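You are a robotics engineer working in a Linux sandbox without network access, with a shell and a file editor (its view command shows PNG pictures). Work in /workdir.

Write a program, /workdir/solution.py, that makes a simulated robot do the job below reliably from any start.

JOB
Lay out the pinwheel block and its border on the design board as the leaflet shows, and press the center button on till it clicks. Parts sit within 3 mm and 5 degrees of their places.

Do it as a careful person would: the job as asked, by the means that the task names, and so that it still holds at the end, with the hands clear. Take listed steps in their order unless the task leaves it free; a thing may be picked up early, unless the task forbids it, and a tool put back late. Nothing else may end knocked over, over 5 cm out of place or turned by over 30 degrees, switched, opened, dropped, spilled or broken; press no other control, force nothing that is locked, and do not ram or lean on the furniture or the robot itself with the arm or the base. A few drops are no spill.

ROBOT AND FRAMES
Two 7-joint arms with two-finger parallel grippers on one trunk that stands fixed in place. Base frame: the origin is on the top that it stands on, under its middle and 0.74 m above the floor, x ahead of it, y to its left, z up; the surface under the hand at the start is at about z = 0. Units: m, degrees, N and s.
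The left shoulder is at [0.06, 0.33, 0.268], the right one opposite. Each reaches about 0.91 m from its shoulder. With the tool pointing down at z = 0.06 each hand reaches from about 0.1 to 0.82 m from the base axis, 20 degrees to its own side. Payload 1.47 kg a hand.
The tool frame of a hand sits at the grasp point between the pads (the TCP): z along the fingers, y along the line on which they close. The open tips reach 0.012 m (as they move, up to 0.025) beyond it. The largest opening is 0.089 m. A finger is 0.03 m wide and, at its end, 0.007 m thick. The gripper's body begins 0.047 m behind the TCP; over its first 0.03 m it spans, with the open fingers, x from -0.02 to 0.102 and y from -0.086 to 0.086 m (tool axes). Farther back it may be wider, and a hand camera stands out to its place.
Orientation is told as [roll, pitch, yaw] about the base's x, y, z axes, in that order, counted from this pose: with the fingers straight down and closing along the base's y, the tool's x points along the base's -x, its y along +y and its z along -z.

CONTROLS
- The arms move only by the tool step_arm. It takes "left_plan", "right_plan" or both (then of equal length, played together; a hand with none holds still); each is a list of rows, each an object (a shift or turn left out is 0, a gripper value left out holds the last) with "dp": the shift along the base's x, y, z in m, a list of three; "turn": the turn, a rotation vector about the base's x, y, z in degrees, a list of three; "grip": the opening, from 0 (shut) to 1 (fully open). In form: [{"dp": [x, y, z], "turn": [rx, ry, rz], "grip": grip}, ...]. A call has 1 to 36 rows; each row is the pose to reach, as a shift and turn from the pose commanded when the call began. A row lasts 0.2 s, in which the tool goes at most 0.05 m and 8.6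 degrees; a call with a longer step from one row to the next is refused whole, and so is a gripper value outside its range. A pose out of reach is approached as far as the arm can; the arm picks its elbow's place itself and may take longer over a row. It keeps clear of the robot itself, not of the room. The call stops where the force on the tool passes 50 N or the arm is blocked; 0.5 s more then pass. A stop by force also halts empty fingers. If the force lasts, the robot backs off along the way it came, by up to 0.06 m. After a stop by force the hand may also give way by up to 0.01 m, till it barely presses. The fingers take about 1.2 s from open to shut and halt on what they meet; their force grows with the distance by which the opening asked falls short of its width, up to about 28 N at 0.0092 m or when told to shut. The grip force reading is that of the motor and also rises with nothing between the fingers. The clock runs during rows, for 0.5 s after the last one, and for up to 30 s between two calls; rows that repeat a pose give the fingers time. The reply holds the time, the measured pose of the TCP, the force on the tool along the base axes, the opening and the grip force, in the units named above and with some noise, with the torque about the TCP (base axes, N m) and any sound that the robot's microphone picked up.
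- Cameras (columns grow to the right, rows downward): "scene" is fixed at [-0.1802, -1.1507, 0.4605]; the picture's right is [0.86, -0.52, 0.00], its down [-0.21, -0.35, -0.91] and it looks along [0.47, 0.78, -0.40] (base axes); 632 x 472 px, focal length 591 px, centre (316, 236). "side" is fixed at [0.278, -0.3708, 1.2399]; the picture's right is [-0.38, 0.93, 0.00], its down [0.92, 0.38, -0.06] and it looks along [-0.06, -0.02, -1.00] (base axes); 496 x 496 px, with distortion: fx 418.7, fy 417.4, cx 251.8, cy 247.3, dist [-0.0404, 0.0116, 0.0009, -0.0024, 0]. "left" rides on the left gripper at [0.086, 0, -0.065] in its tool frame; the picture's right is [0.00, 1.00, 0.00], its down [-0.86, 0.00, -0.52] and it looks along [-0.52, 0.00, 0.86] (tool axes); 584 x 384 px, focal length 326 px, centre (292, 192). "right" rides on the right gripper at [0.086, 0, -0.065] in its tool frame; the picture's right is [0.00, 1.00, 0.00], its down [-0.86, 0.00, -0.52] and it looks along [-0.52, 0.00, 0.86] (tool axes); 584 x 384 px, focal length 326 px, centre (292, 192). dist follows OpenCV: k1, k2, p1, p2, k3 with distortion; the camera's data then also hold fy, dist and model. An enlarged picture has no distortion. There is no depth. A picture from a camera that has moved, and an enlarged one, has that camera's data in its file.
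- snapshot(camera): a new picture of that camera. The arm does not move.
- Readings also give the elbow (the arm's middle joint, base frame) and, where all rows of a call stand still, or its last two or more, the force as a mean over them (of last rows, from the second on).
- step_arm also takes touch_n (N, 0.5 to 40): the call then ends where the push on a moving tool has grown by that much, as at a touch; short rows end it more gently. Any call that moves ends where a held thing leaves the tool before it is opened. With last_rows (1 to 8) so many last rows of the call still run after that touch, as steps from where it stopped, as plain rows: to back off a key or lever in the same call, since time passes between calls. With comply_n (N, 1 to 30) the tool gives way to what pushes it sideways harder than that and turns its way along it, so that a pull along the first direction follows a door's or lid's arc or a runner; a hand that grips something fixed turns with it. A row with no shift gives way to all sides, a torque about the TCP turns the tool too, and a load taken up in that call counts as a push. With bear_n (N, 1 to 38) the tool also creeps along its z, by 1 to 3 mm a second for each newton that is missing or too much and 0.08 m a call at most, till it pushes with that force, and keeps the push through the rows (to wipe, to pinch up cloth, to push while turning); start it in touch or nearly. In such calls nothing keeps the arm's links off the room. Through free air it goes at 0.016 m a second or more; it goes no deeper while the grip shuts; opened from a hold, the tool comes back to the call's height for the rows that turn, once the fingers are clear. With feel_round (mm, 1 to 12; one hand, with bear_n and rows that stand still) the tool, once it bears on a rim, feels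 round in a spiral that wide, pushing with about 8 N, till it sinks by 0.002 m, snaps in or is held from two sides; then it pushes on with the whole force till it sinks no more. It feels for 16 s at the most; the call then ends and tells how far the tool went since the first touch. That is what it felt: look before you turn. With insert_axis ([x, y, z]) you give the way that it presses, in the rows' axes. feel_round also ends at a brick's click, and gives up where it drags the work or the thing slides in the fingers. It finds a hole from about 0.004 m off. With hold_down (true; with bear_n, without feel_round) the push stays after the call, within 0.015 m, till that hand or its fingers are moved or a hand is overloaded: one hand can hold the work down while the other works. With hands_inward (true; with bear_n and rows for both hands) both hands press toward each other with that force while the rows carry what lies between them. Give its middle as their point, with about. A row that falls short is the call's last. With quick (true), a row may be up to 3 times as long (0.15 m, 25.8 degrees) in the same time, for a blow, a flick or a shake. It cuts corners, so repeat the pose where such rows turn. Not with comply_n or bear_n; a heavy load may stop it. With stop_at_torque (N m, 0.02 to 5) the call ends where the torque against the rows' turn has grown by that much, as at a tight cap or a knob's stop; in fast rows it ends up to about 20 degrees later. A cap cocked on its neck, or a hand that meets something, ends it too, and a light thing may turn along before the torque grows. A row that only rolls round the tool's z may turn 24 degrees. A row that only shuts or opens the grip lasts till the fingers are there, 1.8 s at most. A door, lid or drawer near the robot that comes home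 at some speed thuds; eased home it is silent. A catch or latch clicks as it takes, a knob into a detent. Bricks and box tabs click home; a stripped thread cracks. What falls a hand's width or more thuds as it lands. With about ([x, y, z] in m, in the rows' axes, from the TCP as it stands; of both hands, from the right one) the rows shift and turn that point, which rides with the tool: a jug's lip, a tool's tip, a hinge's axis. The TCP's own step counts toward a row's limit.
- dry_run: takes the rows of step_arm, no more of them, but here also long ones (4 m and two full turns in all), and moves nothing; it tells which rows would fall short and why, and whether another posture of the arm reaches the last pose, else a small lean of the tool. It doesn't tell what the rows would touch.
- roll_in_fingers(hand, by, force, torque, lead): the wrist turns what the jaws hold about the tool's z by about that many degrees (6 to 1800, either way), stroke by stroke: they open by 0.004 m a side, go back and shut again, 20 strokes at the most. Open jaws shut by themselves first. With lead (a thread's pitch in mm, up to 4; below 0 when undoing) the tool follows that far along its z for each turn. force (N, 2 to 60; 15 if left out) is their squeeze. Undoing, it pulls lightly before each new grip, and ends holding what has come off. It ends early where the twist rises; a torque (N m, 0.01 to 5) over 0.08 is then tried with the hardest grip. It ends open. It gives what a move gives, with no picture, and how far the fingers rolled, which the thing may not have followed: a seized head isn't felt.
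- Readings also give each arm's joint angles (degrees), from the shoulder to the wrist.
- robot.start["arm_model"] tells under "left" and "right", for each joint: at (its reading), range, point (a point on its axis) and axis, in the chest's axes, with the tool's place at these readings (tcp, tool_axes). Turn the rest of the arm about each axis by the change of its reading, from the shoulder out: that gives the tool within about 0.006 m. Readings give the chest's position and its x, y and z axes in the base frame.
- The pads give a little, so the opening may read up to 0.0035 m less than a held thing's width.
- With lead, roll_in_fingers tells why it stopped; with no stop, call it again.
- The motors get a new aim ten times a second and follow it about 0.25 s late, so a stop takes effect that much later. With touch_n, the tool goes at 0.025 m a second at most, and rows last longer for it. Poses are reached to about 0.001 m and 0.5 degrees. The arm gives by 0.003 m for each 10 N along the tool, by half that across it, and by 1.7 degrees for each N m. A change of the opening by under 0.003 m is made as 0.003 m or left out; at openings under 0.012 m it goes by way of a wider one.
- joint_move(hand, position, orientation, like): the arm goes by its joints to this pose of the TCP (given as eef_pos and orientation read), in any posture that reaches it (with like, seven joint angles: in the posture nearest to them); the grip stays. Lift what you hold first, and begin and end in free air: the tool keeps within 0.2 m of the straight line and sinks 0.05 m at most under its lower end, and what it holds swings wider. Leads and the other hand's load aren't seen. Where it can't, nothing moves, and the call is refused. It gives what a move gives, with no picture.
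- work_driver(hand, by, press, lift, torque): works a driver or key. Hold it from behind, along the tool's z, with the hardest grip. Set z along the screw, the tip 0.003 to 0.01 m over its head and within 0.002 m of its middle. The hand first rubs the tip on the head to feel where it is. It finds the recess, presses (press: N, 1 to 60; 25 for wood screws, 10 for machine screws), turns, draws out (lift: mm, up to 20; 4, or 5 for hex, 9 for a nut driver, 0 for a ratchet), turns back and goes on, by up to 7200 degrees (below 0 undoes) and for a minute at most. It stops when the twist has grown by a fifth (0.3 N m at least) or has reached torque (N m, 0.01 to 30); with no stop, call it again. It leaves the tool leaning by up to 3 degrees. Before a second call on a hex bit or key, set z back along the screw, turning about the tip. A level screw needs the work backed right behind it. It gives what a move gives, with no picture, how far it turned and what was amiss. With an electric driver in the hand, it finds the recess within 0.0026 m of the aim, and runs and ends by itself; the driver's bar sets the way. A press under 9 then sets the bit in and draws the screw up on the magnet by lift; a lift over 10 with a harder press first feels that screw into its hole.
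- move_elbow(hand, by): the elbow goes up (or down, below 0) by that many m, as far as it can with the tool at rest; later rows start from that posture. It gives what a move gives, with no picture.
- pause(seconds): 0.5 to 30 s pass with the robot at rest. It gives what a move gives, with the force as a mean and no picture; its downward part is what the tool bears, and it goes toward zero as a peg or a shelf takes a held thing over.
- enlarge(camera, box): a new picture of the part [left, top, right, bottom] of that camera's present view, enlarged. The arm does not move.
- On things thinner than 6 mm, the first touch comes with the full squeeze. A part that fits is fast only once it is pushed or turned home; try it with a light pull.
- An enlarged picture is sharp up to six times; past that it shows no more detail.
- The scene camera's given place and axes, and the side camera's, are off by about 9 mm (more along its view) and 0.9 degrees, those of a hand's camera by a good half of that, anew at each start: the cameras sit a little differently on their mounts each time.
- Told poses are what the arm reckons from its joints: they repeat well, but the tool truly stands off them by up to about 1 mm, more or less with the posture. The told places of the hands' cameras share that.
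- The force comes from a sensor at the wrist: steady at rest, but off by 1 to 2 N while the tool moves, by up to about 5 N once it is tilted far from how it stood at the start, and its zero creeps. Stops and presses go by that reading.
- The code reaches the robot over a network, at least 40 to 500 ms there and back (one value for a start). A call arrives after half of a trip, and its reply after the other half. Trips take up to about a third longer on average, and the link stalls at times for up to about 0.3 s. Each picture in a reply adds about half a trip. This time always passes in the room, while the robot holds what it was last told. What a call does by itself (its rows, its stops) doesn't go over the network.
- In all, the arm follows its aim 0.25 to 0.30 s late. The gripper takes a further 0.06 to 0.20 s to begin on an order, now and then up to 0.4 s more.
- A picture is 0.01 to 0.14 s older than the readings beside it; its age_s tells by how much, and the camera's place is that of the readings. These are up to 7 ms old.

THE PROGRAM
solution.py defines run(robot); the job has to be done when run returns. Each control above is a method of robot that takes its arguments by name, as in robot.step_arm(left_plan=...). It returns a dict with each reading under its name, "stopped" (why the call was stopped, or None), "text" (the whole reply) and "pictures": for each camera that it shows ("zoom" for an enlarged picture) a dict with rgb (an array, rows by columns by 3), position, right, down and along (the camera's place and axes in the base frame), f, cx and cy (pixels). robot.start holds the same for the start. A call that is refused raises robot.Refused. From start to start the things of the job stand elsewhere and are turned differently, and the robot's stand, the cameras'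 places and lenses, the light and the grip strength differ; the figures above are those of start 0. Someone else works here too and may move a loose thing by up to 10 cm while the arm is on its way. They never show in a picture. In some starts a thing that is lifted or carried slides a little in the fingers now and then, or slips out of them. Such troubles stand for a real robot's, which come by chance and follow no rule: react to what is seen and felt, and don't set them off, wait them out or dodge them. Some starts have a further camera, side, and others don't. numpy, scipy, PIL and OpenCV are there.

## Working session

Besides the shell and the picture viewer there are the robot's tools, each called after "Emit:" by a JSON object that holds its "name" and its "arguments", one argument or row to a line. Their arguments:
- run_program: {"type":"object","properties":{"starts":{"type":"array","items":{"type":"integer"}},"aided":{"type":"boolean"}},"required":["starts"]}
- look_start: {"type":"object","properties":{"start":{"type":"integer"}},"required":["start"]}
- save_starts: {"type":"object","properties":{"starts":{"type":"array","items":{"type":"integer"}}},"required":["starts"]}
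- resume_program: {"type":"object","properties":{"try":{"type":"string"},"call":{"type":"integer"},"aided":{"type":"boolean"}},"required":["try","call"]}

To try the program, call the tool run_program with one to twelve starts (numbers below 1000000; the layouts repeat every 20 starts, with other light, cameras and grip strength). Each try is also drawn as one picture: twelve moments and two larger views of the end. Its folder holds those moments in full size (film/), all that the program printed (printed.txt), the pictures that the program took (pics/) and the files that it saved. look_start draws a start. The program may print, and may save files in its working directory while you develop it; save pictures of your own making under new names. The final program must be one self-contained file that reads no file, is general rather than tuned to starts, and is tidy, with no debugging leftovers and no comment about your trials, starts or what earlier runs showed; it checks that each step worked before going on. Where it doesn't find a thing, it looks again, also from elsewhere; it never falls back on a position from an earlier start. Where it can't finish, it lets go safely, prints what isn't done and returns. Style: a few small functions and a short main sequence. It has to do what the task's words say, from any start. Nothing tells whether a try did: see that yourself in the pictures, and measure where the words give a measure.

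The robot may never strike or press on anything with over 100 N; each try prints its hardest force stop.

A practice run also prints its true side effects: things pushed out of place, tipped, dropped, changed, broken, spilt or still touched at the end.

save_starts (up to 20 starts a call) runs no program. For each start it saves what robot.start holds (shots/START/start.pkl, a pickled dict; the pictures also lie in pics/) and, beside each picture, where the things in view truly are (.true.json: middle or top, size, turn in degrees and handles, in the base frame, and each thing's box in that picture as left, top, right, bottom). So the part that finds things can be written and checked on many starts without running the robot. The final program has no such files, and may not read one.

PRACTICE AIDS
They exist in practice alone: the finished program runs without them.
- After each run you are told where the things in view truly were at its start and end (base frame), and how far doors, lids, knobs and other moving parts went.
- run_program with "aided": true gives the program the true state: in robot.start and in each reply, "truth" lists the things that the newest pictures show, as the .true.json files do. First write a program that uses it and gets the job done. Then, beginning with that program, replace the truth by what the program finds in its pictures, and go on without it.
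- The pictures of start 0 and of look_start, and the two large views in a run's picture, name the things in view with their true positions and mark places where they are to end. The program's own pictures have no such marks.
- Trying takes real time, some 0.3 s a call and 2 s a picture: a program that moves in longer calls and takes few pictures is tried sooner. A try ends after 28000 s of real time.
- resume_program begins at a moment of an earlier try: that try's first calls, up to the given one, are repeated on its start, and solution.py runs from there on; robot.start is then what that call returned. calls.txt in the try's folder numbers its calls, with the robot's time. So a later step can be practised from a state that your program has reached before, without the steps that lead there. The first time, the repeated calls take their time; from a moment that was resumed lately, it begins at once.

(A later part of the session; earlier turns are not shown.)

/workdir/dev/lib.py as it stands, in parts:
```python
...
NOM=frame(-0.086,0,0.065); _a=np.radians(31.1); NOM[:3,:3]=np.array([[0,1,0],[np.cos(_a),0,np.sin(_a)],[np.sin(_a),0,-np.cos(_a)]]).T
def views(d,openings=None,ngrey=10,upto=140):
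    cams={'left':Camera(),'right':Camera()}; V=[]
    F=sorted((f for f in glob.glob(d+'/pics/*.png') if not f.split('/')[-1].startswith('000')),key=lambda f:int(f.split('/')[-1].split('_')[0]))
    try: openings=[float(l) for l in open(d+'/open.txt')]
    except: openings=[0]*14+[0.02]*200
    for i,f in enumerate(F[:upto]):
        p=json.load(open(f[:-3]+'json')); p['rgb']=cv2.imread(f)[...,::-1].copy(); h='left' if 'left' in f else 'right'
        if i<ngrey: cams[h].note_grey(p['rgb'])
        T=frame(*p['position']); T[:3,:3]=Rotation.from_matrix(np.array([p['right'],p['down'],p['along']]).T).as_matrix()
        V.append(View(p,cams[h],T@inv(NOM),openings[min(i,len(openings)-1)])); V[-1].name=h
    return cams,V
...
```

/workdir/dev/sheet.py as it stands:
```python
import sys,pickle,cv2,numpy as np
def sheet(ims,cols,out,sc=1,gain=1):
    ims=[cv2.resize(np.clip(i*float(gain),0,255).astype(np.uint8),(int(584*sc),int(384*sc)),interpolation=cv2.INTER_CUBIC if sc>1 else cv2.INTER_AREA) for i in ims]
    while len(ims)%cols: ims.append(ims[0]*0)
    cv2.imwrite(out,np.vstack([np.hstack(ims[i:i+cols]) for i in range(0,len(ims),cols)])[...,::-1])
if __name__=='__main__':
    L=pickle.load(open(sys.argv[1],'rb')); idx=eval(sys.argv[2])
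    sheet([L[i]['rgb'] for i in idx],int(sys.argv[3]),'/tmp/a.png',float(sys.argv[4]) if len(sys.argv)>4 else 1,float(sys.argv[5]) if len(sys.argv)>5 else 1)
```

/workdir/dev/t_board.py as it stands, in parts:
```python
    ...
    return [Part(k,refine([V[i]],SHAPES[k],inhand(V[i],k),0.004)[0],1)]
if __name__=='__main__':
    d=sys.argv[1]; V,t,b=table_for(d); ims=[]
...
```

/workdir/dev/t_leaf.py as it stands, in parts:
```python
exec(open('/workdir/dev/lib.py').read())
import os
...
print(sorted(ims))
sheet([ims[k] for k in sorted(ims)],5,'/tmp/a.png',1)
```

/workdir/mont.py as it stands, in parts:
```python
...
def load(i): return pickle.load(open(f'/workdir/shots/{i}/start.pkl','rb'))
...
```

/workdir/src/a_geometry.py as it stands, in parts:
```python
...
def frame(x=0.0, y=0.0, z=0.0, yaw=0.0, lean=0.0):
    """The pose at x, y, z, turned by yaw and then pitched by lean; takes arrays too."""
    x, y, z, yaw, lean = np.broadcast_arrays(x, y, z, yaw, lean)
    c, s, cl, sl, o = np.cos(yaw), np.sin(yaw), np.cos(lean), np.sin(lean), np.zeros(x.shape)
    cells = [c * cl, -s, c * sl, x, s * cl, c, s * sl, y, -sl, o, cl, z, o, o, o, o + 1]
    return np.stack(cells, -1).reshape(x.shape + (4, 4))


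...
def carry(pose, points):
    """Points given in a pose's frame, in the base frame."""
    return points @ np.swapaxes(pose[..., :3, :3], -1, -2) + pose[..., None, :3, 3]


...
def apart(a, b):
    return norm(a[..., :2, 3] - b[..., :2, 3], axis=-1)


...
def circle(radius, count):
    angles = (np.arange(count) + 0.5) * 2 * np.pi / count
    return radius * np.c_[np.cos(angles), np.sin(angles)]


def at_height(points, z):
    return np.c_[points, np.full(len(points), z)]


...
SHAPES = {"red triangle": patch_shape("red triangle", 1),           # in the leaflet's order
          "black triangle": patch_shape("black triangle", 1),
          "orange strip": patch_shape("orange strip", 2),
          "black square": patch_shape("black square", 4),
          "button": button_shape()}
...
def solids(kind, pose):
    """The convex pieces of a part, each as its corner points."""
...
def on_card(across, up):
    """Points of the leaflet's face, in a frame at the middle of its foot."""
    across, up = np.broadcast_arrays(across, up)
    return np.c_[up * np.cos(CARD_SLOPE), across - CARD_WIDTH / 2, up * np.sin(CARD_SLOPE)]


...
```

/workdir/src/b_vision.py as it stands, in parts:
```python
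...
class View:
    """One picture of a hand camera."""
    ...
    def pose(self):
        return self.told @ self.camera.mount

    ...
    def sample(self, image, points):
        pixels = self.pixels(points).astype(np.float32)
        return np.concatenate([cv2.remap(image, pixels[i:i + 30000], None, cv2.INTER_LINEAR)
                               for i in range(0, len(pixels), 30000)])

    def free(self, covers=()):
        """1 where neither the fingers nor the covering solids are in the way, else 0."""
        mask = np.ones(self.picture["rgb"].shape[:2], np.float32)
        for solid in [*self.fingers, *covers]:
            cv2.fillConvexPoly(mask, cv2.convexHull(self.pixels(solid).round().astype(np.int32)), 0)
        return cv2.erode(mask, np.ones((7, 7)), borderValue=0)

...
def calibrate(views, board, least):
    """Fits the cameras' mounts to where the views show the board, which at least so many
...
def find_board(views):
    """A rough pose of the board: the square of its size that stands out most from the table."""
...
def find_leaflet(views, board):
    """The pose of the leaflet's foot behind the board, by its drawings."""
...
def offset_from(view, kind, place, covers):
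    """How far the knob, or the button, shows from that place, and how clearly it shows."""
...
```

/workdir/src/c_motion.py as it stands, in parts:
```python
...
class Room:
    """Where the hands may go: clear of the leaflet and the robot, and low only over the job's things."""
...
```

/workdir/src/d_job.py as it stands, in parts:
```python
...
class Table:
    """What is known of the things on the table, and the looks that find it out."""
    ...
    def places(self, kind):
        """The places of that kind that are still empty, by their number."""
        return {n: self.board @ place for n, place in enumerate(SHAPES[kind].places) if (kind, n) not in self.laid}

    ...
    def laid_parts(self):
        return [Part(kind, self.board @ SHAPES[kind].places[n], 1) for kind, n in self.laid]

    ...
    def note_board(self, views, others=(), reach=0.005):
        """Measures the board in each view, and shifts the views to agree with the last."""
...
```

Emit:
{"name": "run_program", "arguments": {
  "starts": [104,108,110,115,116,119,100,111,113,117]
}}

```text
start 104: the program ran to its end; ended at 942 s after 699 calls; force stops 0; side effects: none; picture: runs/030_start104/film.png
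truly, at the start (base frame, m): design board middle [0.376, 0.002, 0.014], turned -93.0 degrees; red triangle patch middle [0.174, 0.217, 0.012], turned -75.0 degrees; red triangle patch middle [0.308, 0.227, 0.012], turned 82.0 degrees; red triangle patch middle [0.432, 0.217, 0.012], turned -97.0 degrees; red triangle patch middle [0.442, 0.219, 0.012], turned 79.0 degrees; black triangle patch middle [0.278, -0.2, 0.012], turned -85.0 degrees; black triangle patch middle [0.297, -0.234, 0.012], turned 88.0 degrees; black triangle patch middle [0.43, -0.206, 0.012], turned -101.0 degrees; black triangle patch middle [0.398, -0.26, 0.012], turned 103.0 degrees; orange border strip middle [0.331, 0.354, 0.012], turned -88.0 degrees; orange border strip middle [0.245, 0.502, 0.012], turned 5.0 degrees; orange border strip middle [0.263, -0.318, 0.012], turned -92.0 degrees; orange border strip middle [0.256, -0.39, 0.012], turned -90.0 degrees; black corner square middle [0.468, 0.413, 0.012], turned -14.0 degrees; black corner square middle [0.374, 0.501, 0.012], turned -81.0 degrees; black corner square middle [0.418, -0.374, 0.012], turned 27.0 degrees
truly, at the end (base frame, m): design board middle [0.376, 0.002, 0.014], turned -93.0 degrees; red triangle patch middle [0.333, -0.033, 0.021], turned 177.0 degrees; red triangle patch middle [0.34, 0.045, 0.021], turned 87.0 degrees; red triangle patch middle [0.412, -0.039, 0.021], turned -93.0 degrees; red triangle patch middle [0.419, 0.038, 0.021], turned -3.0 degrees; black triangle patch middle [0.415, 0.04, 0.021], turned -3.0 degrees; black triangle patch middle [0.337, -0.036, 0.021], turned 177.0 degrees; black triangle patch middle [0.414, -0.038, 0.021], turned -93.0 degrees; black triangle patch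 middle [0.337, 0.042, 0.021], turned 87.0 degrees; orange border strip middle [0.381, 0.104, 0.021], turned -93.0 degrees; orange border strip middle [0.275, 0.007, 0.021], turned -3.0 degrees; orange border strip middle [0.478, -0.002, 0.021], turned -3.0 degrees; orange border strip middle [0.371, -0.099, 0.021], turned -93.0 degrees; black corner square middle [0.482, 0.099, 0.021], turned -3.0 degrees; black corner square middle [0.28, 0.109, 0.021], turned -92.0 degrees; black corner square middle [0.269, -0.094, 0.021], turned -3.0 degrees
Trouble: the black triangle slid in the fingers
Trouble: the black triangle does not sit in its place
Trouble: the part slipped out of the fingers
Done: all parts sit in their places and the button clicked.

start 108: the program ran to its end; ended at 881 s after 555 calls; force stops 0; side effects: none; picture: runs/030_start108/film.png
truly, at the start (base frame, m): design board middle [0.256, 0.062, 0.014], turned -88.0 degrees; red triangle patch middle [0.193, 0.286, 0.012], turned -105.0 degrees; red triangle patch middle [0.26, 0.31, 0.012], turned 94.0 degrees; red triangle patch middle [0.356, 0.296, 0.012], turned -90.0 degrees; red triangle patch middle [0.378, 0.343, 0.012], turned 113.0 degrees; black triangle patch middle [0.274, -0.165, 0.012], turned -98.0 degrees; black triangle patch middle [0.153, -0.211, 0.012], turned -142.0 degrees; black triangle patch middle [0.532, -0.209, 0.012], turned -78.0 degrees; black triangle patch middle [0.392, -0.155, 0.012], turned 86.0 degrees; orange border strip middle [0.188, 0.409, 0.012], turned -104.0 degrees; orange border strip middle [0.219, 0.55, 0.012], turned -121.0 degrees; orange border strip middle [0.349, -0.258, 0.012], turned -90.0 degrees;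 orange border strip middle [0.238, -0.353, 0.012], turned -76.0 degrees; black corner square middle [0.512, 0.471, 0.012], turned -74.0 degrees; black corner square middle [0.407, 0.559, 0.012], turned 111.0 degrees; black corner square middle [0.547, -0.32, 0.012], turned -70.0 degrees
truly, at the end (base frame, m): design board middle [0.256, 0.062, 0.014], turned -88.0 degrees; red triangle patch middle [0.295, 0.023, 0.021], turned -88.0 degrees; red triangle patch middle [0.295, 0.101, 0.021], turned 2.0 degrees; red triangle patch middle [0.216, 0.022, 0.021], turned -178.0 degrees; red triangle patch middle [0.217, 0.101, 0.021], turned 92.0 degrees; black triangle patch middle [0.292, 0.103, 0.021], turned 2.0 degrees; black triangle patch middle [0.297, 0.026, 0.021], turned -88.0 degrees; black triangle patch middle [0.219, 0.019, 0.021], turned -178.0 degrees; black triangle patch middle [0.213, 0.097, 0.021], turned 92.0 degrees; orange border strip middle [0.154, 0.058, 0.021], turned -178.0 degrees; orange border strip middle [0.252, 0.163, 0.021], turned -88.0 degrees; orange border strip middle [0.259, -0.04, 0.021], turned -88.0 degrees; orange border strip middle [0.357, 0.066, 0.021], turned 2.0 degrees; black corner square middle [0.353, 0.167, 0.021], turned -88.0 degrees; black corner square middle [0.151, 0.159, 0.021], turned 93.0 degrees; black corner square middle [0.361, -0.036, 0.021], turned -88.0 degrees
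Trouble: the fingers missed the red triangle
Trouble: the part slipped out of the fingers
Done: all parts sit in their places and the button clicked.

start 110: the program ran to its end; ended at 845 s after 592 calls; force stops 0; side effects: none; picture: runs/030_start110/film.png
truly, at the start (base frame, m): design board middle [0.367, 0.01, 0.014], turned -85.0 degrees; red triangle patch middle [0.108, 0.194, 0.012], turned 116.0 degrees; red triangle patch middle [0.319, 0.236, 0.012], turned 97.0 degrees; red triangle patch middle [0.441, 0.231, 0.012], turned -63.0 degrees; red triangle patch middle [0.459, 0.269, 0.012], turned 78.0 degrees; black triangle patch middle [0.285, -0.223, 0.012], turned -105.0 degrees; black triangle patch middle [0.131, -0.203, 0.012], turned -150.0 degrees; black triangle patch middle [0.439, -0.22, 0.012], turned -107.0 degrees; black triangle patch middle [0.404, -0.25, 0.012], turned 87.0 degrees; orange border strip middle [0.296, 0.363, 0.012], turned -89.0 degrees; orange border strip middle [0.308, 0.439, 0.012], turned -94.0 degrees; orange border strip middle [0.268, -0.331, 0.012], turned -99.0 degrees; orange border strip middle [0.308, -0.412, 0.012], turned -86.0 degrees; black corner square middle [0.421, 0.516, 0.012], turned 103.0 degrees; black corner square middle [0.475, 0.393, 0.012], turned -118.0 degrees; black corner square middle [0.436, -0.342, 0.012], turned 2.0 degrees
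truly, at the end (base frame, m): design board middle [0.367, 0.01, 0.014], turned -85.0 degrees; red triangle patch middle [0.329, -0.03, 0.021], turned -175.0 degrees; red triangle patch middle [0.326, 0.048, 0.021], turned 95.0 degrees; red triangle patch middle [0.408, -0.027, 0.021], turned -85.0 degrees; red triangle patch middle [0.404, 0.051, 0.021], turned 5.0 degrees; black triangle patch middle [0.402, 0.054, 0.021], turned 5.0 degrees; black triangle patch middle [0.332, -0.033, 0.021], turned -175.0 degrees; black triangle patch middle [0.41, -0.024, 0.021], turned -86.0 degrees; black triangle patch middle [0.324, 0.044, 0.021], turned 95.0 degrees; orange border strip middle [0.359, 0.111, 0.021], turned -85.0 degrees; orange border strip middle [0.266, 0.002, 0.021], turned -175.0 degrees; orange border strip middle [0.468, 0.017, 0.021], turned -176.0 degrees; orange border strip middle [0.375, -0.091, 0.021], turned -85.0 degrees; black corner square middle [0.258, 0.103, 0.021], turned 94.0 degrees; black corner square middle [0.461, 0.119, 0.021], turned -86.0 degrees; black corner square middle [0.274, -0.099, 0.021], turned 4.0 degrees
Done: all parts sit in their places and the button clicked.

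start 115: the program ran to its end; ended at 641 s after 478 calls; force stops 0; side effects: none; picture: runs/030_start115/film.png
truly, at the start (base frame, m): design board middle [0.316, -0.001, 0.014], turned -91.0 degrees; red triangle patch middle [0.25, 0.251, 0.012], turned -83.0 degrees; red triangle patch middle [0.322, 0.263, 0.012], turned 90.0 degrees; red triangle patch middle [0.431, 0.229, 0.012], turned -102.0 degrees; red triangle patch middle [0.428, 0.263, 0.012], turned 96.0 degrees; black triangle patch middle [0.284, -0.208, 0.012], turned -74.0 degrees; black triangle patch middle [0.232, -0.241, 0.012], turned 91.0 degrees; black triangle patch middle [0.524, -0.204, 0.012], turned 39.0 degrees; black triangle patch middle [0.402, -0.221, 0.012], turned 79.0 degrees; orange border strip middle [0.332, 0.349, 0.012], turned -95.0 degrees; orange border strip middle [0.241, 0.496, 0.012], turned -99.0 degrees; orange border strip middle [0.229, -0.329, 0.012], turned -90.0 degrees; orange border strip middle [0.265, -0.411, 0.012], turned -92.0 degrees; black corner square middle [0.572, 0.417, 0.012], turned 7.0 degrees; black corner square middle [0.467, 0.442, 0.012], turned 141.0 degrees; black corner square middle [0.435, -0.336, 0.012], turned -108.0 degrees
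truly, at the end (base frame, m): design board middle [0.316, -0.001, 0.014], turned -90.0 degrees; red triangle patch middle [0.275, -0.039, 0.021], turned 180.0 degrees; red triangle patch middle [0.357, 0.037, 0.021], turned 0.0 degrees; red triangle patch middle [0.354, -0.042, 0.021], turned -90.0 degrees; red triangle patch middle [0.279, 0.04, 0.021], turned 90.0 degrees; black triangle patch middle [0.356, -0.039, 0.021], turned -90.0 degrees; black triangle patch middle [0.279, -0.041, 0.021], turned 179.0 degrees; black triangle patch middle [0.354, 0.039, 0.021], turned -1.0 degrees; black triangle patch middle [0.277, 0.037, 0.021], turned 90.0 degrees; orange border strip middle [0.418, -0.002, 0.021], turned 180.0 degrees; orange border strip middle [0.317, 0.1, 0.021], turned -91.0 degrees; orange border strip middle [0.315, -0.103, 0.021], turned -91.0 degrees; orange border strip middle [0.215, -0.001, 0.021], turned 0.0 degrees; black corner square middle [0.418, 0.1, 0.021], turned 0.0 degrees; black corner square middle [0.216, 0.101, 0.021], turned 90.0 degrees; black corner square middle [0.214, -0.102, 0.021], turned -91.0 degrees
Trouble: the orange strip slid in the fingers
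Done: all parts sit in their places and the button clicked.

start 116: the program ran to its end; ended at 719 s after 508 calls; force stops 0; side effects: none; picture: runs/030_start116/film.png
truly, at the start (base frame, m): design board middle [0.34, -0.091, 0.014], turned -86.0 degrees; red triangle patch middle [0.174, 0.13, 0.012], turned 170.0 degrees; red triangle patch middle [0.285, 0.143, 0.012], turned 121.0 degrees; red triangle patch middle [0.409, 0.17, 0.012], turned 103.0 degrees; black triangle patch middle [0.318, -0.304, 0.012], turned -89.0 degrees; black triangle patch middle [0.207, -0.31, 0.012], turned 160.0 degrees; black triangle patch middle [0.491, -0.335, 0.012], turned -78.0 degrees; black triangle patch middle [0.415, -0.331, 0.012], turned 90.0 degrees; orange border strip middle [0.29, 0.278, 0.012], turned -84.0 degrees; orange border strip middle [0.203, 0.426, 0.012], turned -86.0 degrees; orange border strip middle [0.177, -0.428, 0.012], turned -100.0 degrees; orange border strip middle [0.364, -0.504, 0.012], turned -88.0 degrees; black corner square middle [0.464, 0.419, 0.012], turned 38.0 degrees; black corner square middle [0.435, 0.277, 0.012], turned 10.0 degrees; black corner square middle [0.361, -0.412, 0.012], turned -89.0 degrees; black corner square middle [0.635, -0.414, 0.012], turned 94.0 degrees
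truly, at the end (base frame, m): design board middle [0.339, -0.091, 0.014], turned -86.0 degrees; red triangle patch middle [0.299, -0.054, 0.021], turned 94.0 degrees; red triangle patch middle [0.301, -0.132, 0.021], turned -176.0 degrees; red triangle patch middle [0.38, -0.129, 0.021], turned -86.0 degrees; red triangle patch middle [0.376, -0.051, 0.021], turned 4.0 degrees; black triangle patch middle [0.382, -0.126, 0.021], turned -86.0 degrees; black triangle patch middle [0.304, -0.134, 0.021], turned -176.0 degrees; black triangle patch middle [0.374, -0.047, 0.021], turned 4.0 degrees; black triangle patch middle [0.296, -0.057, 0.021], turned 94.0 degrees; orange border strip middle [0.238, -0.099, 0.021], turned -176.0 degrees; orange border strip middle [0.331, 0.01, 0.021], turned 95.0 degrees; orange border strip middle [0.44, -0.083, 0.021], turned -176.0 degrees; orange border strip middle [0.347, -0.192, 0.021], turned -85.0 degrees; black corner square middle [0.231, 0.003, 0.021], turned 94.0 degrees; black corner square middle [0.433, 0.018, 0.021], turned 4.0 degrees; black corner square middle [0.448, -0.185, 0.021], turned -85.0 degrees
Done: all parts sit in their places and the button clicked.

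start 119: the program ran to its end; ended at 744 s after 573 calls; force stops 0; side effects: none; picture: runs/030_start119/film.png
truly, at the start (base frame, m): design board middle [0.317, 0.071, 0.014], turned -83.0 degrees; red triangle patch middle [0.207, 0.289, 0.012], turned -112.0 degrees; red triangle patch middle [0.239, 0.332, 0.012], turned 88.0 degrees; red triangle patch middle [0.362, 0.322, 0.012], turned -90.0 degrees; red triangle patch middle [0.423, 0.325, 0.012], turned 103.0 degrees; black triangle patch middle [0.286, -0.14, 0.012], turned -87.0 degrees; black triangle patch middle [0.102, -0.159, 0.012], turned -16.0 degrees; black triangle patch middle [0.434, -0.154, 0.012], turned -81.0 degrees; black triangle patch middle [0.587, -0.279, 0.012], turned 40.0 degrees; orange border strip middle [0.171, 0.415, 0.012], turned -88.0 degrees; orange border strip middle [0.551, 0.495, 0.012], turned -26.0 degrees; orange border strip middle [0.296, -0.258, 0.012], turned -113.0 degrees; orange border strip middle [0.223, -0.364, 0.012], turned 93.0 degrees; black corner square middle [0.32, 0.494, 0.012], turned -177.0 degrees; black corner square middle [0.231, 0.534, 0.012], turned 166.0 degrees; black corner square middle [0.554, -0.168, 0.012], turned 125.0 degrees
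truly, at the end (base frame, m): design board middle [0.317, 0.071, 0.014], turned -83.0 degrees; red triangle patch middle [0.282, 0.029, 0.021], turned -173.0 degrees; red triangle patch middle [0.354, 0.113, 0.021], turned 7.0 degrees; red triangle patch middle [0.36, 0.035, 0.021], turned -83.0 degrees; red triangle patch middle [0.275, 0.107, 0.021], turned 97.0 degrees; black triangle patch middle [0.285, 0.026, 0.021], turned -173.0 degrees; black triangle patch middle [0.362, 0.039, 0.021], turned -83.0 degrees; black triangle patch middle [0.35, 0.115, 0.021], turned 7.0 degrees; black triangle patch middle [0.273, 0.103, 0.021], turned 97.0 degrees; orange border strip middle [0.306, 0.171, 0.021], turned -83.0 degrees; orange border strip middle [0.419, 0.083, 0.021], turned 7.0 degrees; orange border strip middle [0.217, 0.059, 0.021], turned -173.0 degrees; orange border strip middle [0.33, -0.031, 0.021], turned 97.0 degrees; black corner square middle [0.204, 0.16, 0.021], turned -173.0 degrees; black corner square middle [0.406, 0.183, 0.021], turned -173.0 degrees; black corner square middle [0.431, -0.017, 0.021], turned 97.0 degrees
Trouble: the orange strip slid in the fingers
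Done: all parts sit in their places and the button clicked.

start 100: the program ran to its end; ended at 710 s after 536 calls; force stops 0; side effects: none; picture: runs/030_start100/film.png
truly, at the start (base frame, m): design board middle [0.306, -0.274, 0.014], turned -87.0 degrees; red triangle patch middle [0.131, -0.058, 0.012], turned -164.0 degrees; red triangle patch middle [0.274, -0.05, 0.012], turned 79.0 degrees; red triangle patch middle [0.383, -0.065, 0.012], turned -73.0 degrees; red triangle patch middle [0.451, -0.028, 0.012], turned 98.0 degrees; black triangle patch middle [0.297, -0.484, 0.012], turned -68.0 degrees; black triangle patch middle [0.175, -0.507, 0.012], turned 94.0 degrees; black triangle patch middle [0.477, -0.497, 0.012], turned -103.0 degrees; black triangle patch middle [0.397, -0.521, 0.012], turned 86.0 degrees; orange border strip middle [0.3, 0.054, 0.012], turned -97.0 degrees; orange border strip middle [0.352, 0.19, 0.012], turned 163.0 degrees; orange border strip middle [0.312, -0.627, 0.012], turned -91.0 degrees; orange border strip middle [0.123, -0.698, 0.012], turned -99.0 degrees; black corner square middle [0.421, 0.057, 0.012], turned -85.0 degrees; black corner square middle [0.553, 0.138, 0.012], turned 89.0 degrees; black corner square middle [0.485, -0.697, 0.012], turned -23.0 degrees
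truly, at the end (base frame, m): design board middle [0.306, -0.274, 0.014], turned -87.0 degrees; red triangle patch middle [0.346, -0.312, 0.021], turned -87.0 degrees; red triangle patch middle [0.266, -0.235, 0.021], turned 93.0 degrees; red triangle patch middle [0.345, -0.233, 0.021], turned 3.0 degrees; red triangle patch middle [0.268, -0.313, 0.021], turned -177.0 degrees; black triangle patch middle [0.349, -0.31, 0.021], turned -87.0 degrees; black triangle patch middle [0.264, -0.238, 0.021], turned 93.0 degrees; black triangle patch middle [0.27, -0.317, 0.021], turned -177.0 degrees; black triangle patch middle [0.342, -0.232, 0.021], turned 3.0 degrees; orange border strip middle [0.301, -0.172, 0.021], turned -87.0 degrees; orange border strip middle [0.205, -0.279, 0.021], turned 3.0 degrees; orange border strip middle [0.31, -0.375, 0.021], turned -88.0 degrees; orange border strip middle [0.408, -0.269, 0.021], turned -177.0 degrees; black corner square middle [0.403, -0.167, 0.021], turned -87.0 degrees; black corner square middle [0.199, -0.178, 0.021], turned 3.0 degrees; black corner square middle [0.412, -0.37, 0.021], turned 2.0 degrees
Done: all parts sit in their places and the button clicked.

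start 111: the program ran to its end; ended at 1211 s after 823 calls; force stops 1, the hardest at 50 N; side effects: none; picture: runs/030_start111/film.png
truly, at the start (base frame, m): design board middle [0.306, -0.19, 0.014], turned -84.0 degrees; red triangle patch middle [0.138, 0.052, 0.012], turned 62.0 degrees; red triangle patch middle [0.244, 0.064, 0.012], turned 85.0 degrees; red triangle patch middle [0.376, 0.035, 0.012], turned -109.0 degrees; red triangle patch middle [0.446, 0.063, 0.012], turned 90.0 degrees; black triangle patch middle [0.307, -0.4, 0.012], turned -94.0 degrees; black triangle patch middle [0.154, -0.448, 0.012], turned -121.0 degrees; black triangle patch middle [0.444, -0.421, 0.012], turned -81.0 degrees; black triangle patch middle [0.433, -0.443, 0.012], turned 96.0 degrees; orange border strip middle [0.341, 0.164, 0.012], turned -107.0 degrees; orange border strip middle [0.239, 0.284, 0.012], turned -97.0 degrees; orange border strip middle [0.307, -0.535, 0.012], turned -95.0 degrees; orange border strip middle [0.206, -0.622, 0.012], turned -100.0 degrees; black corner square middle [0.548, 0.192, 0.012], turned -117.0 degrees; black corner square middle [0.567, 0.278, 0.012], turned 131.0 degrees; black corner square middle [0.468, -0.535, 0.012], turned 5.0 degrees
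truly, at the end (base frame, m): design board middle [0.305, -0.188, 0.014], turned -84.0 degrees; red triangle patch middle [0.342, -0.147, 0.021], turned 6.0 degrees; red triangle patch middle [0.264, -0.152, 0.021], turned 96.0 degrees; red triangle patch middle [0.348, -0.225, 0.021], turned -84.0 degrees; red triangle patch middle [0.269, -0.23, 0.021], turned -174.0 degrees; black triangle patch middle [0.272, -0.232, 0.021], turned -174.0 degrees; black triangle patch middle [0.349, -0.221, 0.021], turned -84.0 degrees; black triangle patch middle [0.339, -0.144, 0.021], turned 6.0 degrees; black triangle patch middle [0.261, -0.154, 0.021], turned 96.0 degrees; orange border strip middle [0.316, -0.289, 0.021], turned -84.0 degrees; orange border strip middle [0.294, -0.088, 0.021], turned 96.0 degrees; orange border strip middle [0.406, -0.178, 0.021], turned -174.0 degrees; orange border strip middle [0.205, -0.199, 0.021], turned -174.0 degrees; black corner square middle [0.396, -0.077, 0.021], turned -84.0 degrees; black corner square middle [0.194, -0.098, 0.021], turned -174.0 degrees; black corner square middle [0.417, -0.279, 0.021], turned 6.0 degrees
Trouble: the black triangle slid in the fingers
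Trouble: the black square does not go into its place
Trouble: the black square slid in the fingers
Trouble: the black square slid in the fingers
Trouble: the part slipped out of the fingers
Trouble: the black square slid in the fingers
Done: all parts sit in their places and the button clicked.

start 113: the program ran to its end; ended at 933 s after 621 calls; force stops 0; side effects: none; picture: runs/030_start113/film.png
truly, at the start (base frame, m): design board middle [0.3, 0.02, 0.014], turned -87.0 degrees; red triangle patch middle [0.323, 0.233, 0.012], turned -93.0 degrees; red triangle patch middle [0.306, 0.263, 0.012], turned 90.0 degrees; red triangle patch middle [0.438, 0.232, 0.012], turned -87.0 degrees; red triangle patch middle [0.446, 0.263, 0.012], turned 90.0 degrees; black triangle patch middle [0.302, -0.198, 0.012], turned -88.0 degrees; black triangle patch middle [0.135, -0.203, 0.012], turned 179.0 degrees; black triangle patch middle [0.627, -0.308, 0.012], turned 154.0 degrees; black triangle patch middle [0.404, -0.23, 0.012], turned 94.0 degrees; orange border strip middle [0.323, 0.34, 0.012], turned -88.0 degrees; orange border strip middle [0.216, 0.458, 0.012], turned -52.0 degrees; orange border strip middle [0.214, -0.312, 0.012], turned -105.0 degrees; orange border strip middle [0.247, -0.416, 0.012], turned -88.0 degrees; black corner square middle [0.39, 0.532, 0.012], turned 145.0 degrees; black corner square middle [0.632, 0.396, 0.012], turned 92.0 degrees; black corner square middle [0.507, -0.26, 0.012], turned 165.0 degrees
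truly, at the end (base frame, m): design board middle [0.299, 0.02, 0.014], turned -87.0 degrees; red triangle patch middle [0.34, -0.019, 0.021], turned -87.0 degrees; red triangle patch middle [0.338, 0.06, 0.021], turned 3.0 degrees; red triangle patch middle [0.26, -0.019, 0.021], turned -177.0 degrees; red triangle patch middle [0.259, 0.059, 0.021], turned 93.0 degrees; black triangle patch middle [0.341, -0.015, 0.021], turned -87.0 degrees; black triangle patch middle [0.336, 0.063, 0.021], turned 3.0 degrees; black triangle patch middle [0.263, -0.022, 0.021], turned -177.0 degrees; black triangle patch middle [0.257, 0.056, 0.021], turned 93.0 degrees; orange border strip middle [0.304, -0.081, 0.021], turned -87.0 degrees; orange border strip middle [0.294, 0.122, 0.021], turned -87.0 degrees; orange border strip middle [0.401, 0.026, 0.021], turned 3.0 degrees; orange border strip middle [0.198, 0.015, 0.021], turned 3.0 degrees; black corner square middle [0.396, 0.127, 0.021], turned 93.0 degrees; black corner square middle [0.193, 0.117, 0.021], turned 3.0 degrees; black corner square middle [0.406, -0.076, 0.021], turned -177.0 degrees
Trouble: the fingers missed the red triangle
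Trouble: the black triangle slid in the fingers
Trouble: the orange strip slid in the fingers
Trouble: the orange strip slid in the fingers
Done: all parts sit in their places and the button clicked.

start 117: the program ran to its end; ended at 961 s after 639 calls; force stops 0; side effects: none; picture: runs/030_start117/film.png
truly, at the start (base frame, m): design board middle [0.273, -0.044, 0.014], turned -84.0 degrees; red triangle patch middle [0.072, 0.212, 0.012], turned -5.0 degrees; red triangle patch middle [0.217, 0.17, 0.012], turned 90.0 degrees; red triangle patch middle [0.387, 0.183, 0.012], turned -87.0 degrees; red triangle patch middle [0.592, 0.393, 0.012], turned -138.0 degrees; black triangle patch middle [0.238, -0.271, 0.012], turned -93.0 degrees; black triangle patch middle [0.234, -0.282, 0.012], turned 80.0 degrees; black triangle patch middle [0.414, -0.273, 0.012], turned -99.0 degrees; black triangle patch middle [0.347, -0.277, 0.012], turned 73.0 degrees; orange border strip middle [0.248, 0.288, 0.012], turned -90.0 degrees; orange border strip middle [0.207, 0.424, 0.012], turned 64.0 degrees; orange border strip middle [0.27, -0.372, 0.012], turned -91.0 degrees; orange border strip middle [0.244, -0.46, 0.012], turned -85.0 degrees; black corner square middle [0.48, 0.363, 0.012], turned -73.0 degrees; black corner square middle [0.374, 0.365, 0.012], turned 35.0 degrees; black corner square middle [0.615, -0.305, 0.012], turned -158.0 degrees
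truly, at the end (base frame, m): design board middle [0.273, -0.044, 0.014], turned -84.0 degrees; red triangle patch middle [0.309, -0.003, 0.021], turned 6.0 degrees; red triangle patch middle [0.231, -0.008, 0.021], turned 96.0 degrees; red triangle patch middle [0.237, -0.086, 0.021], turned -174.0 degrees; red triangle patch middle [0.315, -0.081, 0.021], turned -84.0 degrees; black triangle patch middle [0.317, -0.078, 0.021], turned -84.0 degrees; black triangle patch middle [0.306, -0.001, 0.021], turned 6.0 degrees; black triangle patch middle [0.239, -0.089, 0.021], turned -174.0 degrees; black triangle patch middle [0.229, -0.011, 0.021], turned 96.0 degrees; orange border strip middle [0.262, 0.056, 0.021], turned -84.0 degrees; orange border strip middle [0.283, -0.146, 0.021], turned -84.0 degrees; orange border strip middle [0.374, -0.034, 0.021], turned 6.0 degrees; orange border strip middle [0.172, -0.054, 0.021], turned 6.0 degrees; black corner square middle [0.363, 0.067, 0.021], turned -84.0 degrees; black corner square middle [0.162, 0.046, 0.021], turned 6.0 degrees; black corner square middle [0.181, -0.155, 0.021], turned -174.0 degrees
Trouble: the part slipped out of the fingers
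Trouble: the black triangle slid in the fingers
Trouble: the black triangle is no longer where it was
Trouble: the fingers missed the black triangle
Trouble: the black triangle is no longer where it was
Trouble: the fingers missed the black triangle
Trouble: the part slipped out of the fingers
Done: all parts sit in their places and the button clicked.
```

```bash
cd /workdir && cat > dev/t_final.py <<'EOF'
exec(open('/workdir/dev/lib.py').read())
import os,re
def allviews(d,idx,cams):
    F=sorted((f for f in glob.glob(d+'/pics/*.png') if not f.split('/')[-1].startswith('000')),key=lambda f:int(f.split('/')[-1].split('_')[0])); V=[]
    for i in idx:
        f=F[i]; p=json.load(open(f[:-3]+'json')); p['rgb']=cv2.imread(f)[...,::-1].copy(); h='left' if 'left' in f else 'right'
        T=frame(*p['position']); T[:3,:3]=Rotation.from_matrix(np.array([p['right'],p['down'],p['along']]).T).as_matrix()
        V.append(View(p,cams[h],T@inv(NOM),0))
    return V
if __name__=='__main__':
  ims=[]
  for d in sys.argv[1:]:
    cams,V=views(d,upto=16); b=calibrate(V[:10],find_board(V[:10]),1); b=calibrate(V[:16],b,1)
    V=allviews(d,range(-5,0),cams); arms=type('A',(),{})(); arms.room=Room(); arms.room.leaflet=frame(2,0); t=Table(arms); t.board=b
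    t.laid={(k,n) for k in SHAPES for n in range(len(SHAPES[k].places))}
    t.note_board(V); b=t.board
    N=440; y,x=np.meshgrid(np.linspace(.15,-.15,N),np.linspace(.15,-.15,N))
    P=carry(b,np.c_[x.ravel(),y.ravel(),np.full(N*N,0.018)]).reshape(N,N,3)
    S=np.array([v.sample(v.rgb,P) for v in V]); W=np.array([v.sample(v.free(),P)*(1e-3+((v.pose[2,3]-.018)/norm(P-v.pose[:3,3],axis=-1))**12) for v in V])
    im=np.clip((np.take_along_axis(S,W.argmax(0)[None,...,None],0)[0]).clip(0)**0.7*190,0,255).astype(np.uint8).copy()
    for p in t.laid_parts():
        c=carry(inv(b)@p.pose,at_height(SHAPES[p.kind].corners,0)); q=np.c_[(.15-c[:,1]),(.15-c[:,0])]/.3*(N-1)
        for a in q[::1 if len(q)<5 else 4]: cv2.circle(im,(int(round(a[0])),int(round(a[1]))),2,(0,255,255),-1)
    cv2.putText(im,d.split('start')[-1],(5,16),0,0.6,(0,0,255),2); ims.append(im)
    off={}
    for k,n in t.laid:
        place=b@SHAPES[k].places[n]; kn=[solids(p.kind,p.pose)[-1] for p in t.laid_parts() if apart(p.pose,place)>0.01]
        off[k,n]=max((offset_from(v,k,place,kn) for v in V),key=lambda s:s[1])[0]*1e3
    print(d,'squares',[round(off['black square',n],1) for n in range(4)],'button',round(off['button',0],1),'max',round(max(off.values()),1),'snap' in open(d+'/calls.txt').read())
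  sheet(ims,4,'/tmp/a.png',1)
EOF
python3 dev/t_final.py runs/030_start*
```

```text
runs/030_start100 squares [np.float64(1.5), np.float64(0.6), np.float64(0.0), np.float64(1.2)] button 0.8 max 2.0 True
runs/030_start104 squares [np.float64(0.0), np.float64(2.0), np.float64(2.0), np.float64(2.7)] button 0.8 max 2.7 True
runs/030_start108 squares [np.float64(0.8), np.float64(1.0), np.float64(1.1), np.float64(1.1)] button 0.6 max 2.7 True
runs/030_start110 squares [np.float64(1.4), np.float64(0.6), np.float64(1.5), np.float64(2.1)] button 0.8 max 2.4 True
runs/030_start111 squares [np.float64(1.4), np.float64(0.6), np.float64(2.1), np.float64(0.6)] button 0.9 max 2.1 True
runs/030_start113 squares [np.float64(0.7), np.float64(1.0), np.float64(1.5), np.float64(1.8)] button 0.5 max 2.1 True
runs/030_start115 squares [np.float64(1.8), np.float64(0.8), np.float64(0.2), np.float64(1.4)] button 0.7 max 2.0 True
runs/030_start116 squares [np.float64(0.9), np.float64(1.2), np.float64(1.6), np.float64(1.0)] button 0.2 max 2.7 True
runs/030_start117 squares [np.float64(1.2), np.float64(2.4), np.float64(1.4), np.float64(0.8)] button 0.4 max 2.4 True
runs/030_start119 squares [np.float64(1.3), np.float64(1.7), np.float64(2.1), np.float64(1.1)] button 0.7 max 2.2 True
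```

View /tmp/a.png

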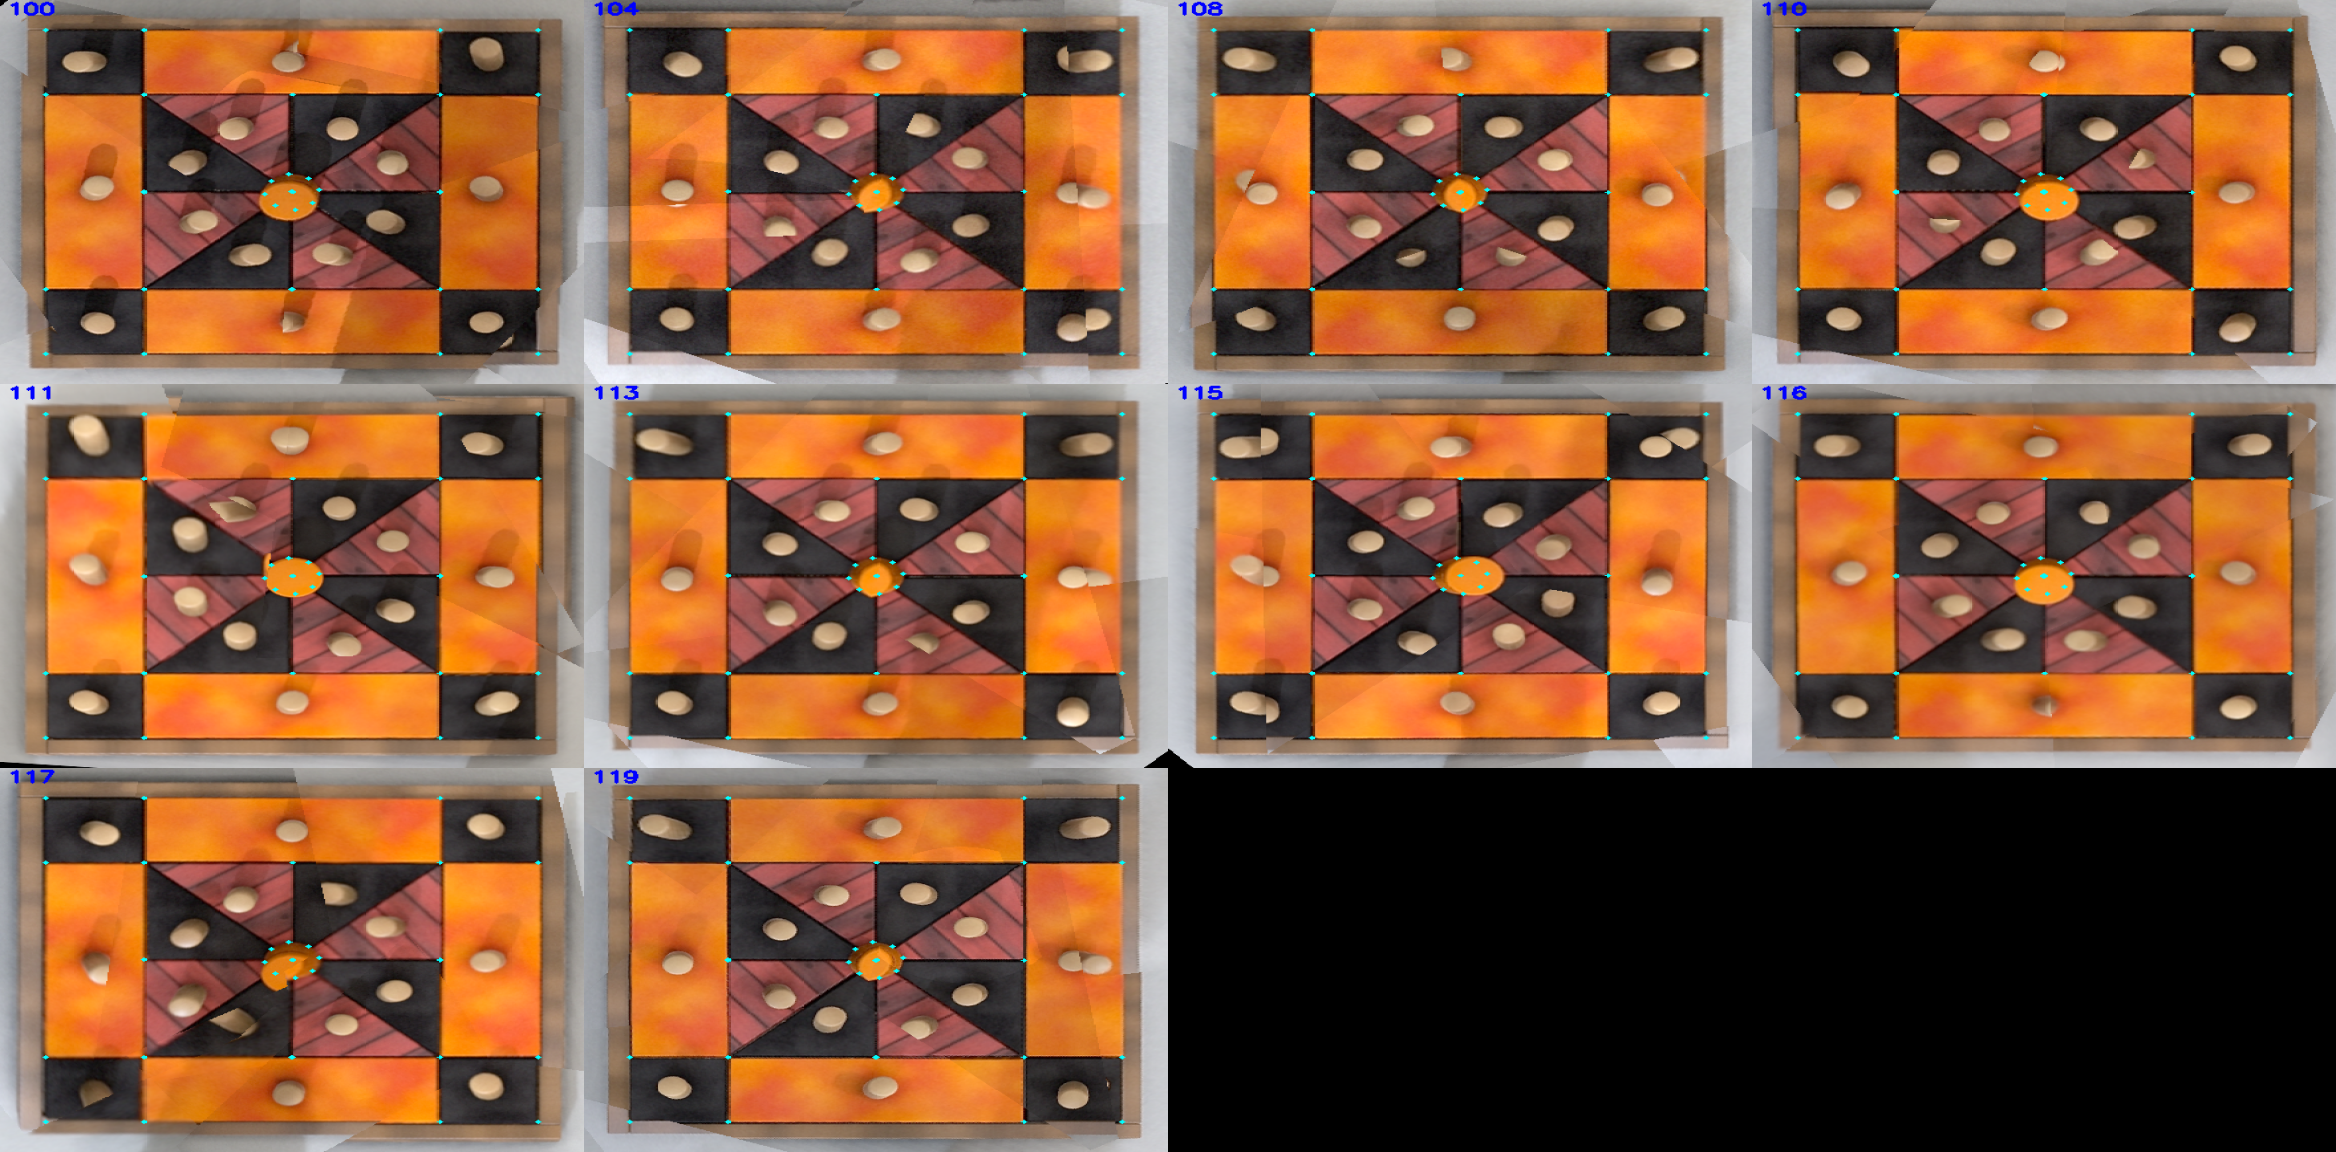

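```bash
cd /workdir && cp /tmp/a.png /tmp/boards.png && cat > dev/t_hand.py <<'EOF'
exec(open('/workdir/dev/lib.py').read())
d='/workdir/runs/030_start116'
cams,V=views(d,upto=90); b=calibrate(V[:10],find_board(V[:10]),1); L=find_leaflet(V[:10],b)
a,u=np.meshgrid(np.linspace(0.115,0,500),np.linspace(0.125,0,500)); P=carry(L,on_card(a.ravel(),u.ravel())).reshape(500,500,3)
ok=[v for v in V if v.sample(v.free(),P[::20,::20]).mean()>0.97 and (P[250,250]-v.pose[:3,3])@v.pose[:3,2]>0.05]
v=min(ok,key=lambda v:norm(v.pose[:3,3]-P[250,250]))
im=np.clip(v.sample(v.rgb,P).clip(0)**0.6*200,0,255).astype(np.uint8)
B=cv2.resize(cv2.imread('/tmp/boards.png')[384:768,1752:2336],(500,500))
cv2.imwrite('/tmp/a.png',np.hstack([im[...,::-1],B]))
EOF
python3 dev/t_hand.py; grep -n -i -E "force on the tool (passed|pass)|50 N" runs/030_start111/calls.txt | head; head -c 600 runs/030_start111/calls.txt; cat runs/030_start111/printed.txt
```

```text
1 1.3 s step_arm
2 2.9 s step_arm
3 6.4 s joint_move
4 10.8 s joint_move
5 12.6 s step_arm
6 13.8 s pause
7 14.1 s snapshot
8 17.8 s step_arm
9 19.1 s pause
10 19.3 s snapshot
11 22.2 s step_arm
12 23.4 s pause
13 23.6 s snapshot
14 27.1 s step_arm
15 28.3 s pause
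16 28.5 s snapshot
17 31.9 s step_arm
18 35.0 s step_arm
19 36.2 s pause
20 36.4 s snapshot
21 39.4 s joint_move
22 42.2 s joint_move
23 43.9 s step_arm
24 45.1 s pause
25 45.4 s snapshot
26 48.9 s step_arm
27 50.2 s pause
28 50.4 s snapshot
29 53.3 s step_arm
30 54.5 s pause
31 54.8 s snapshot
32 58.5 s step_arm
33 59.7 s pause
34 5Trouble: the black triangle slid in the fingers
Trouble: the black square does not go into its place
Trouble: the black square slid in the fingers
Trouble: the black square slid in the fingers
Trouble: the part slipped out of the fingers
Trouble: the black square slid in the fingers
Done: all parts sit in their places and the button clicked.
```

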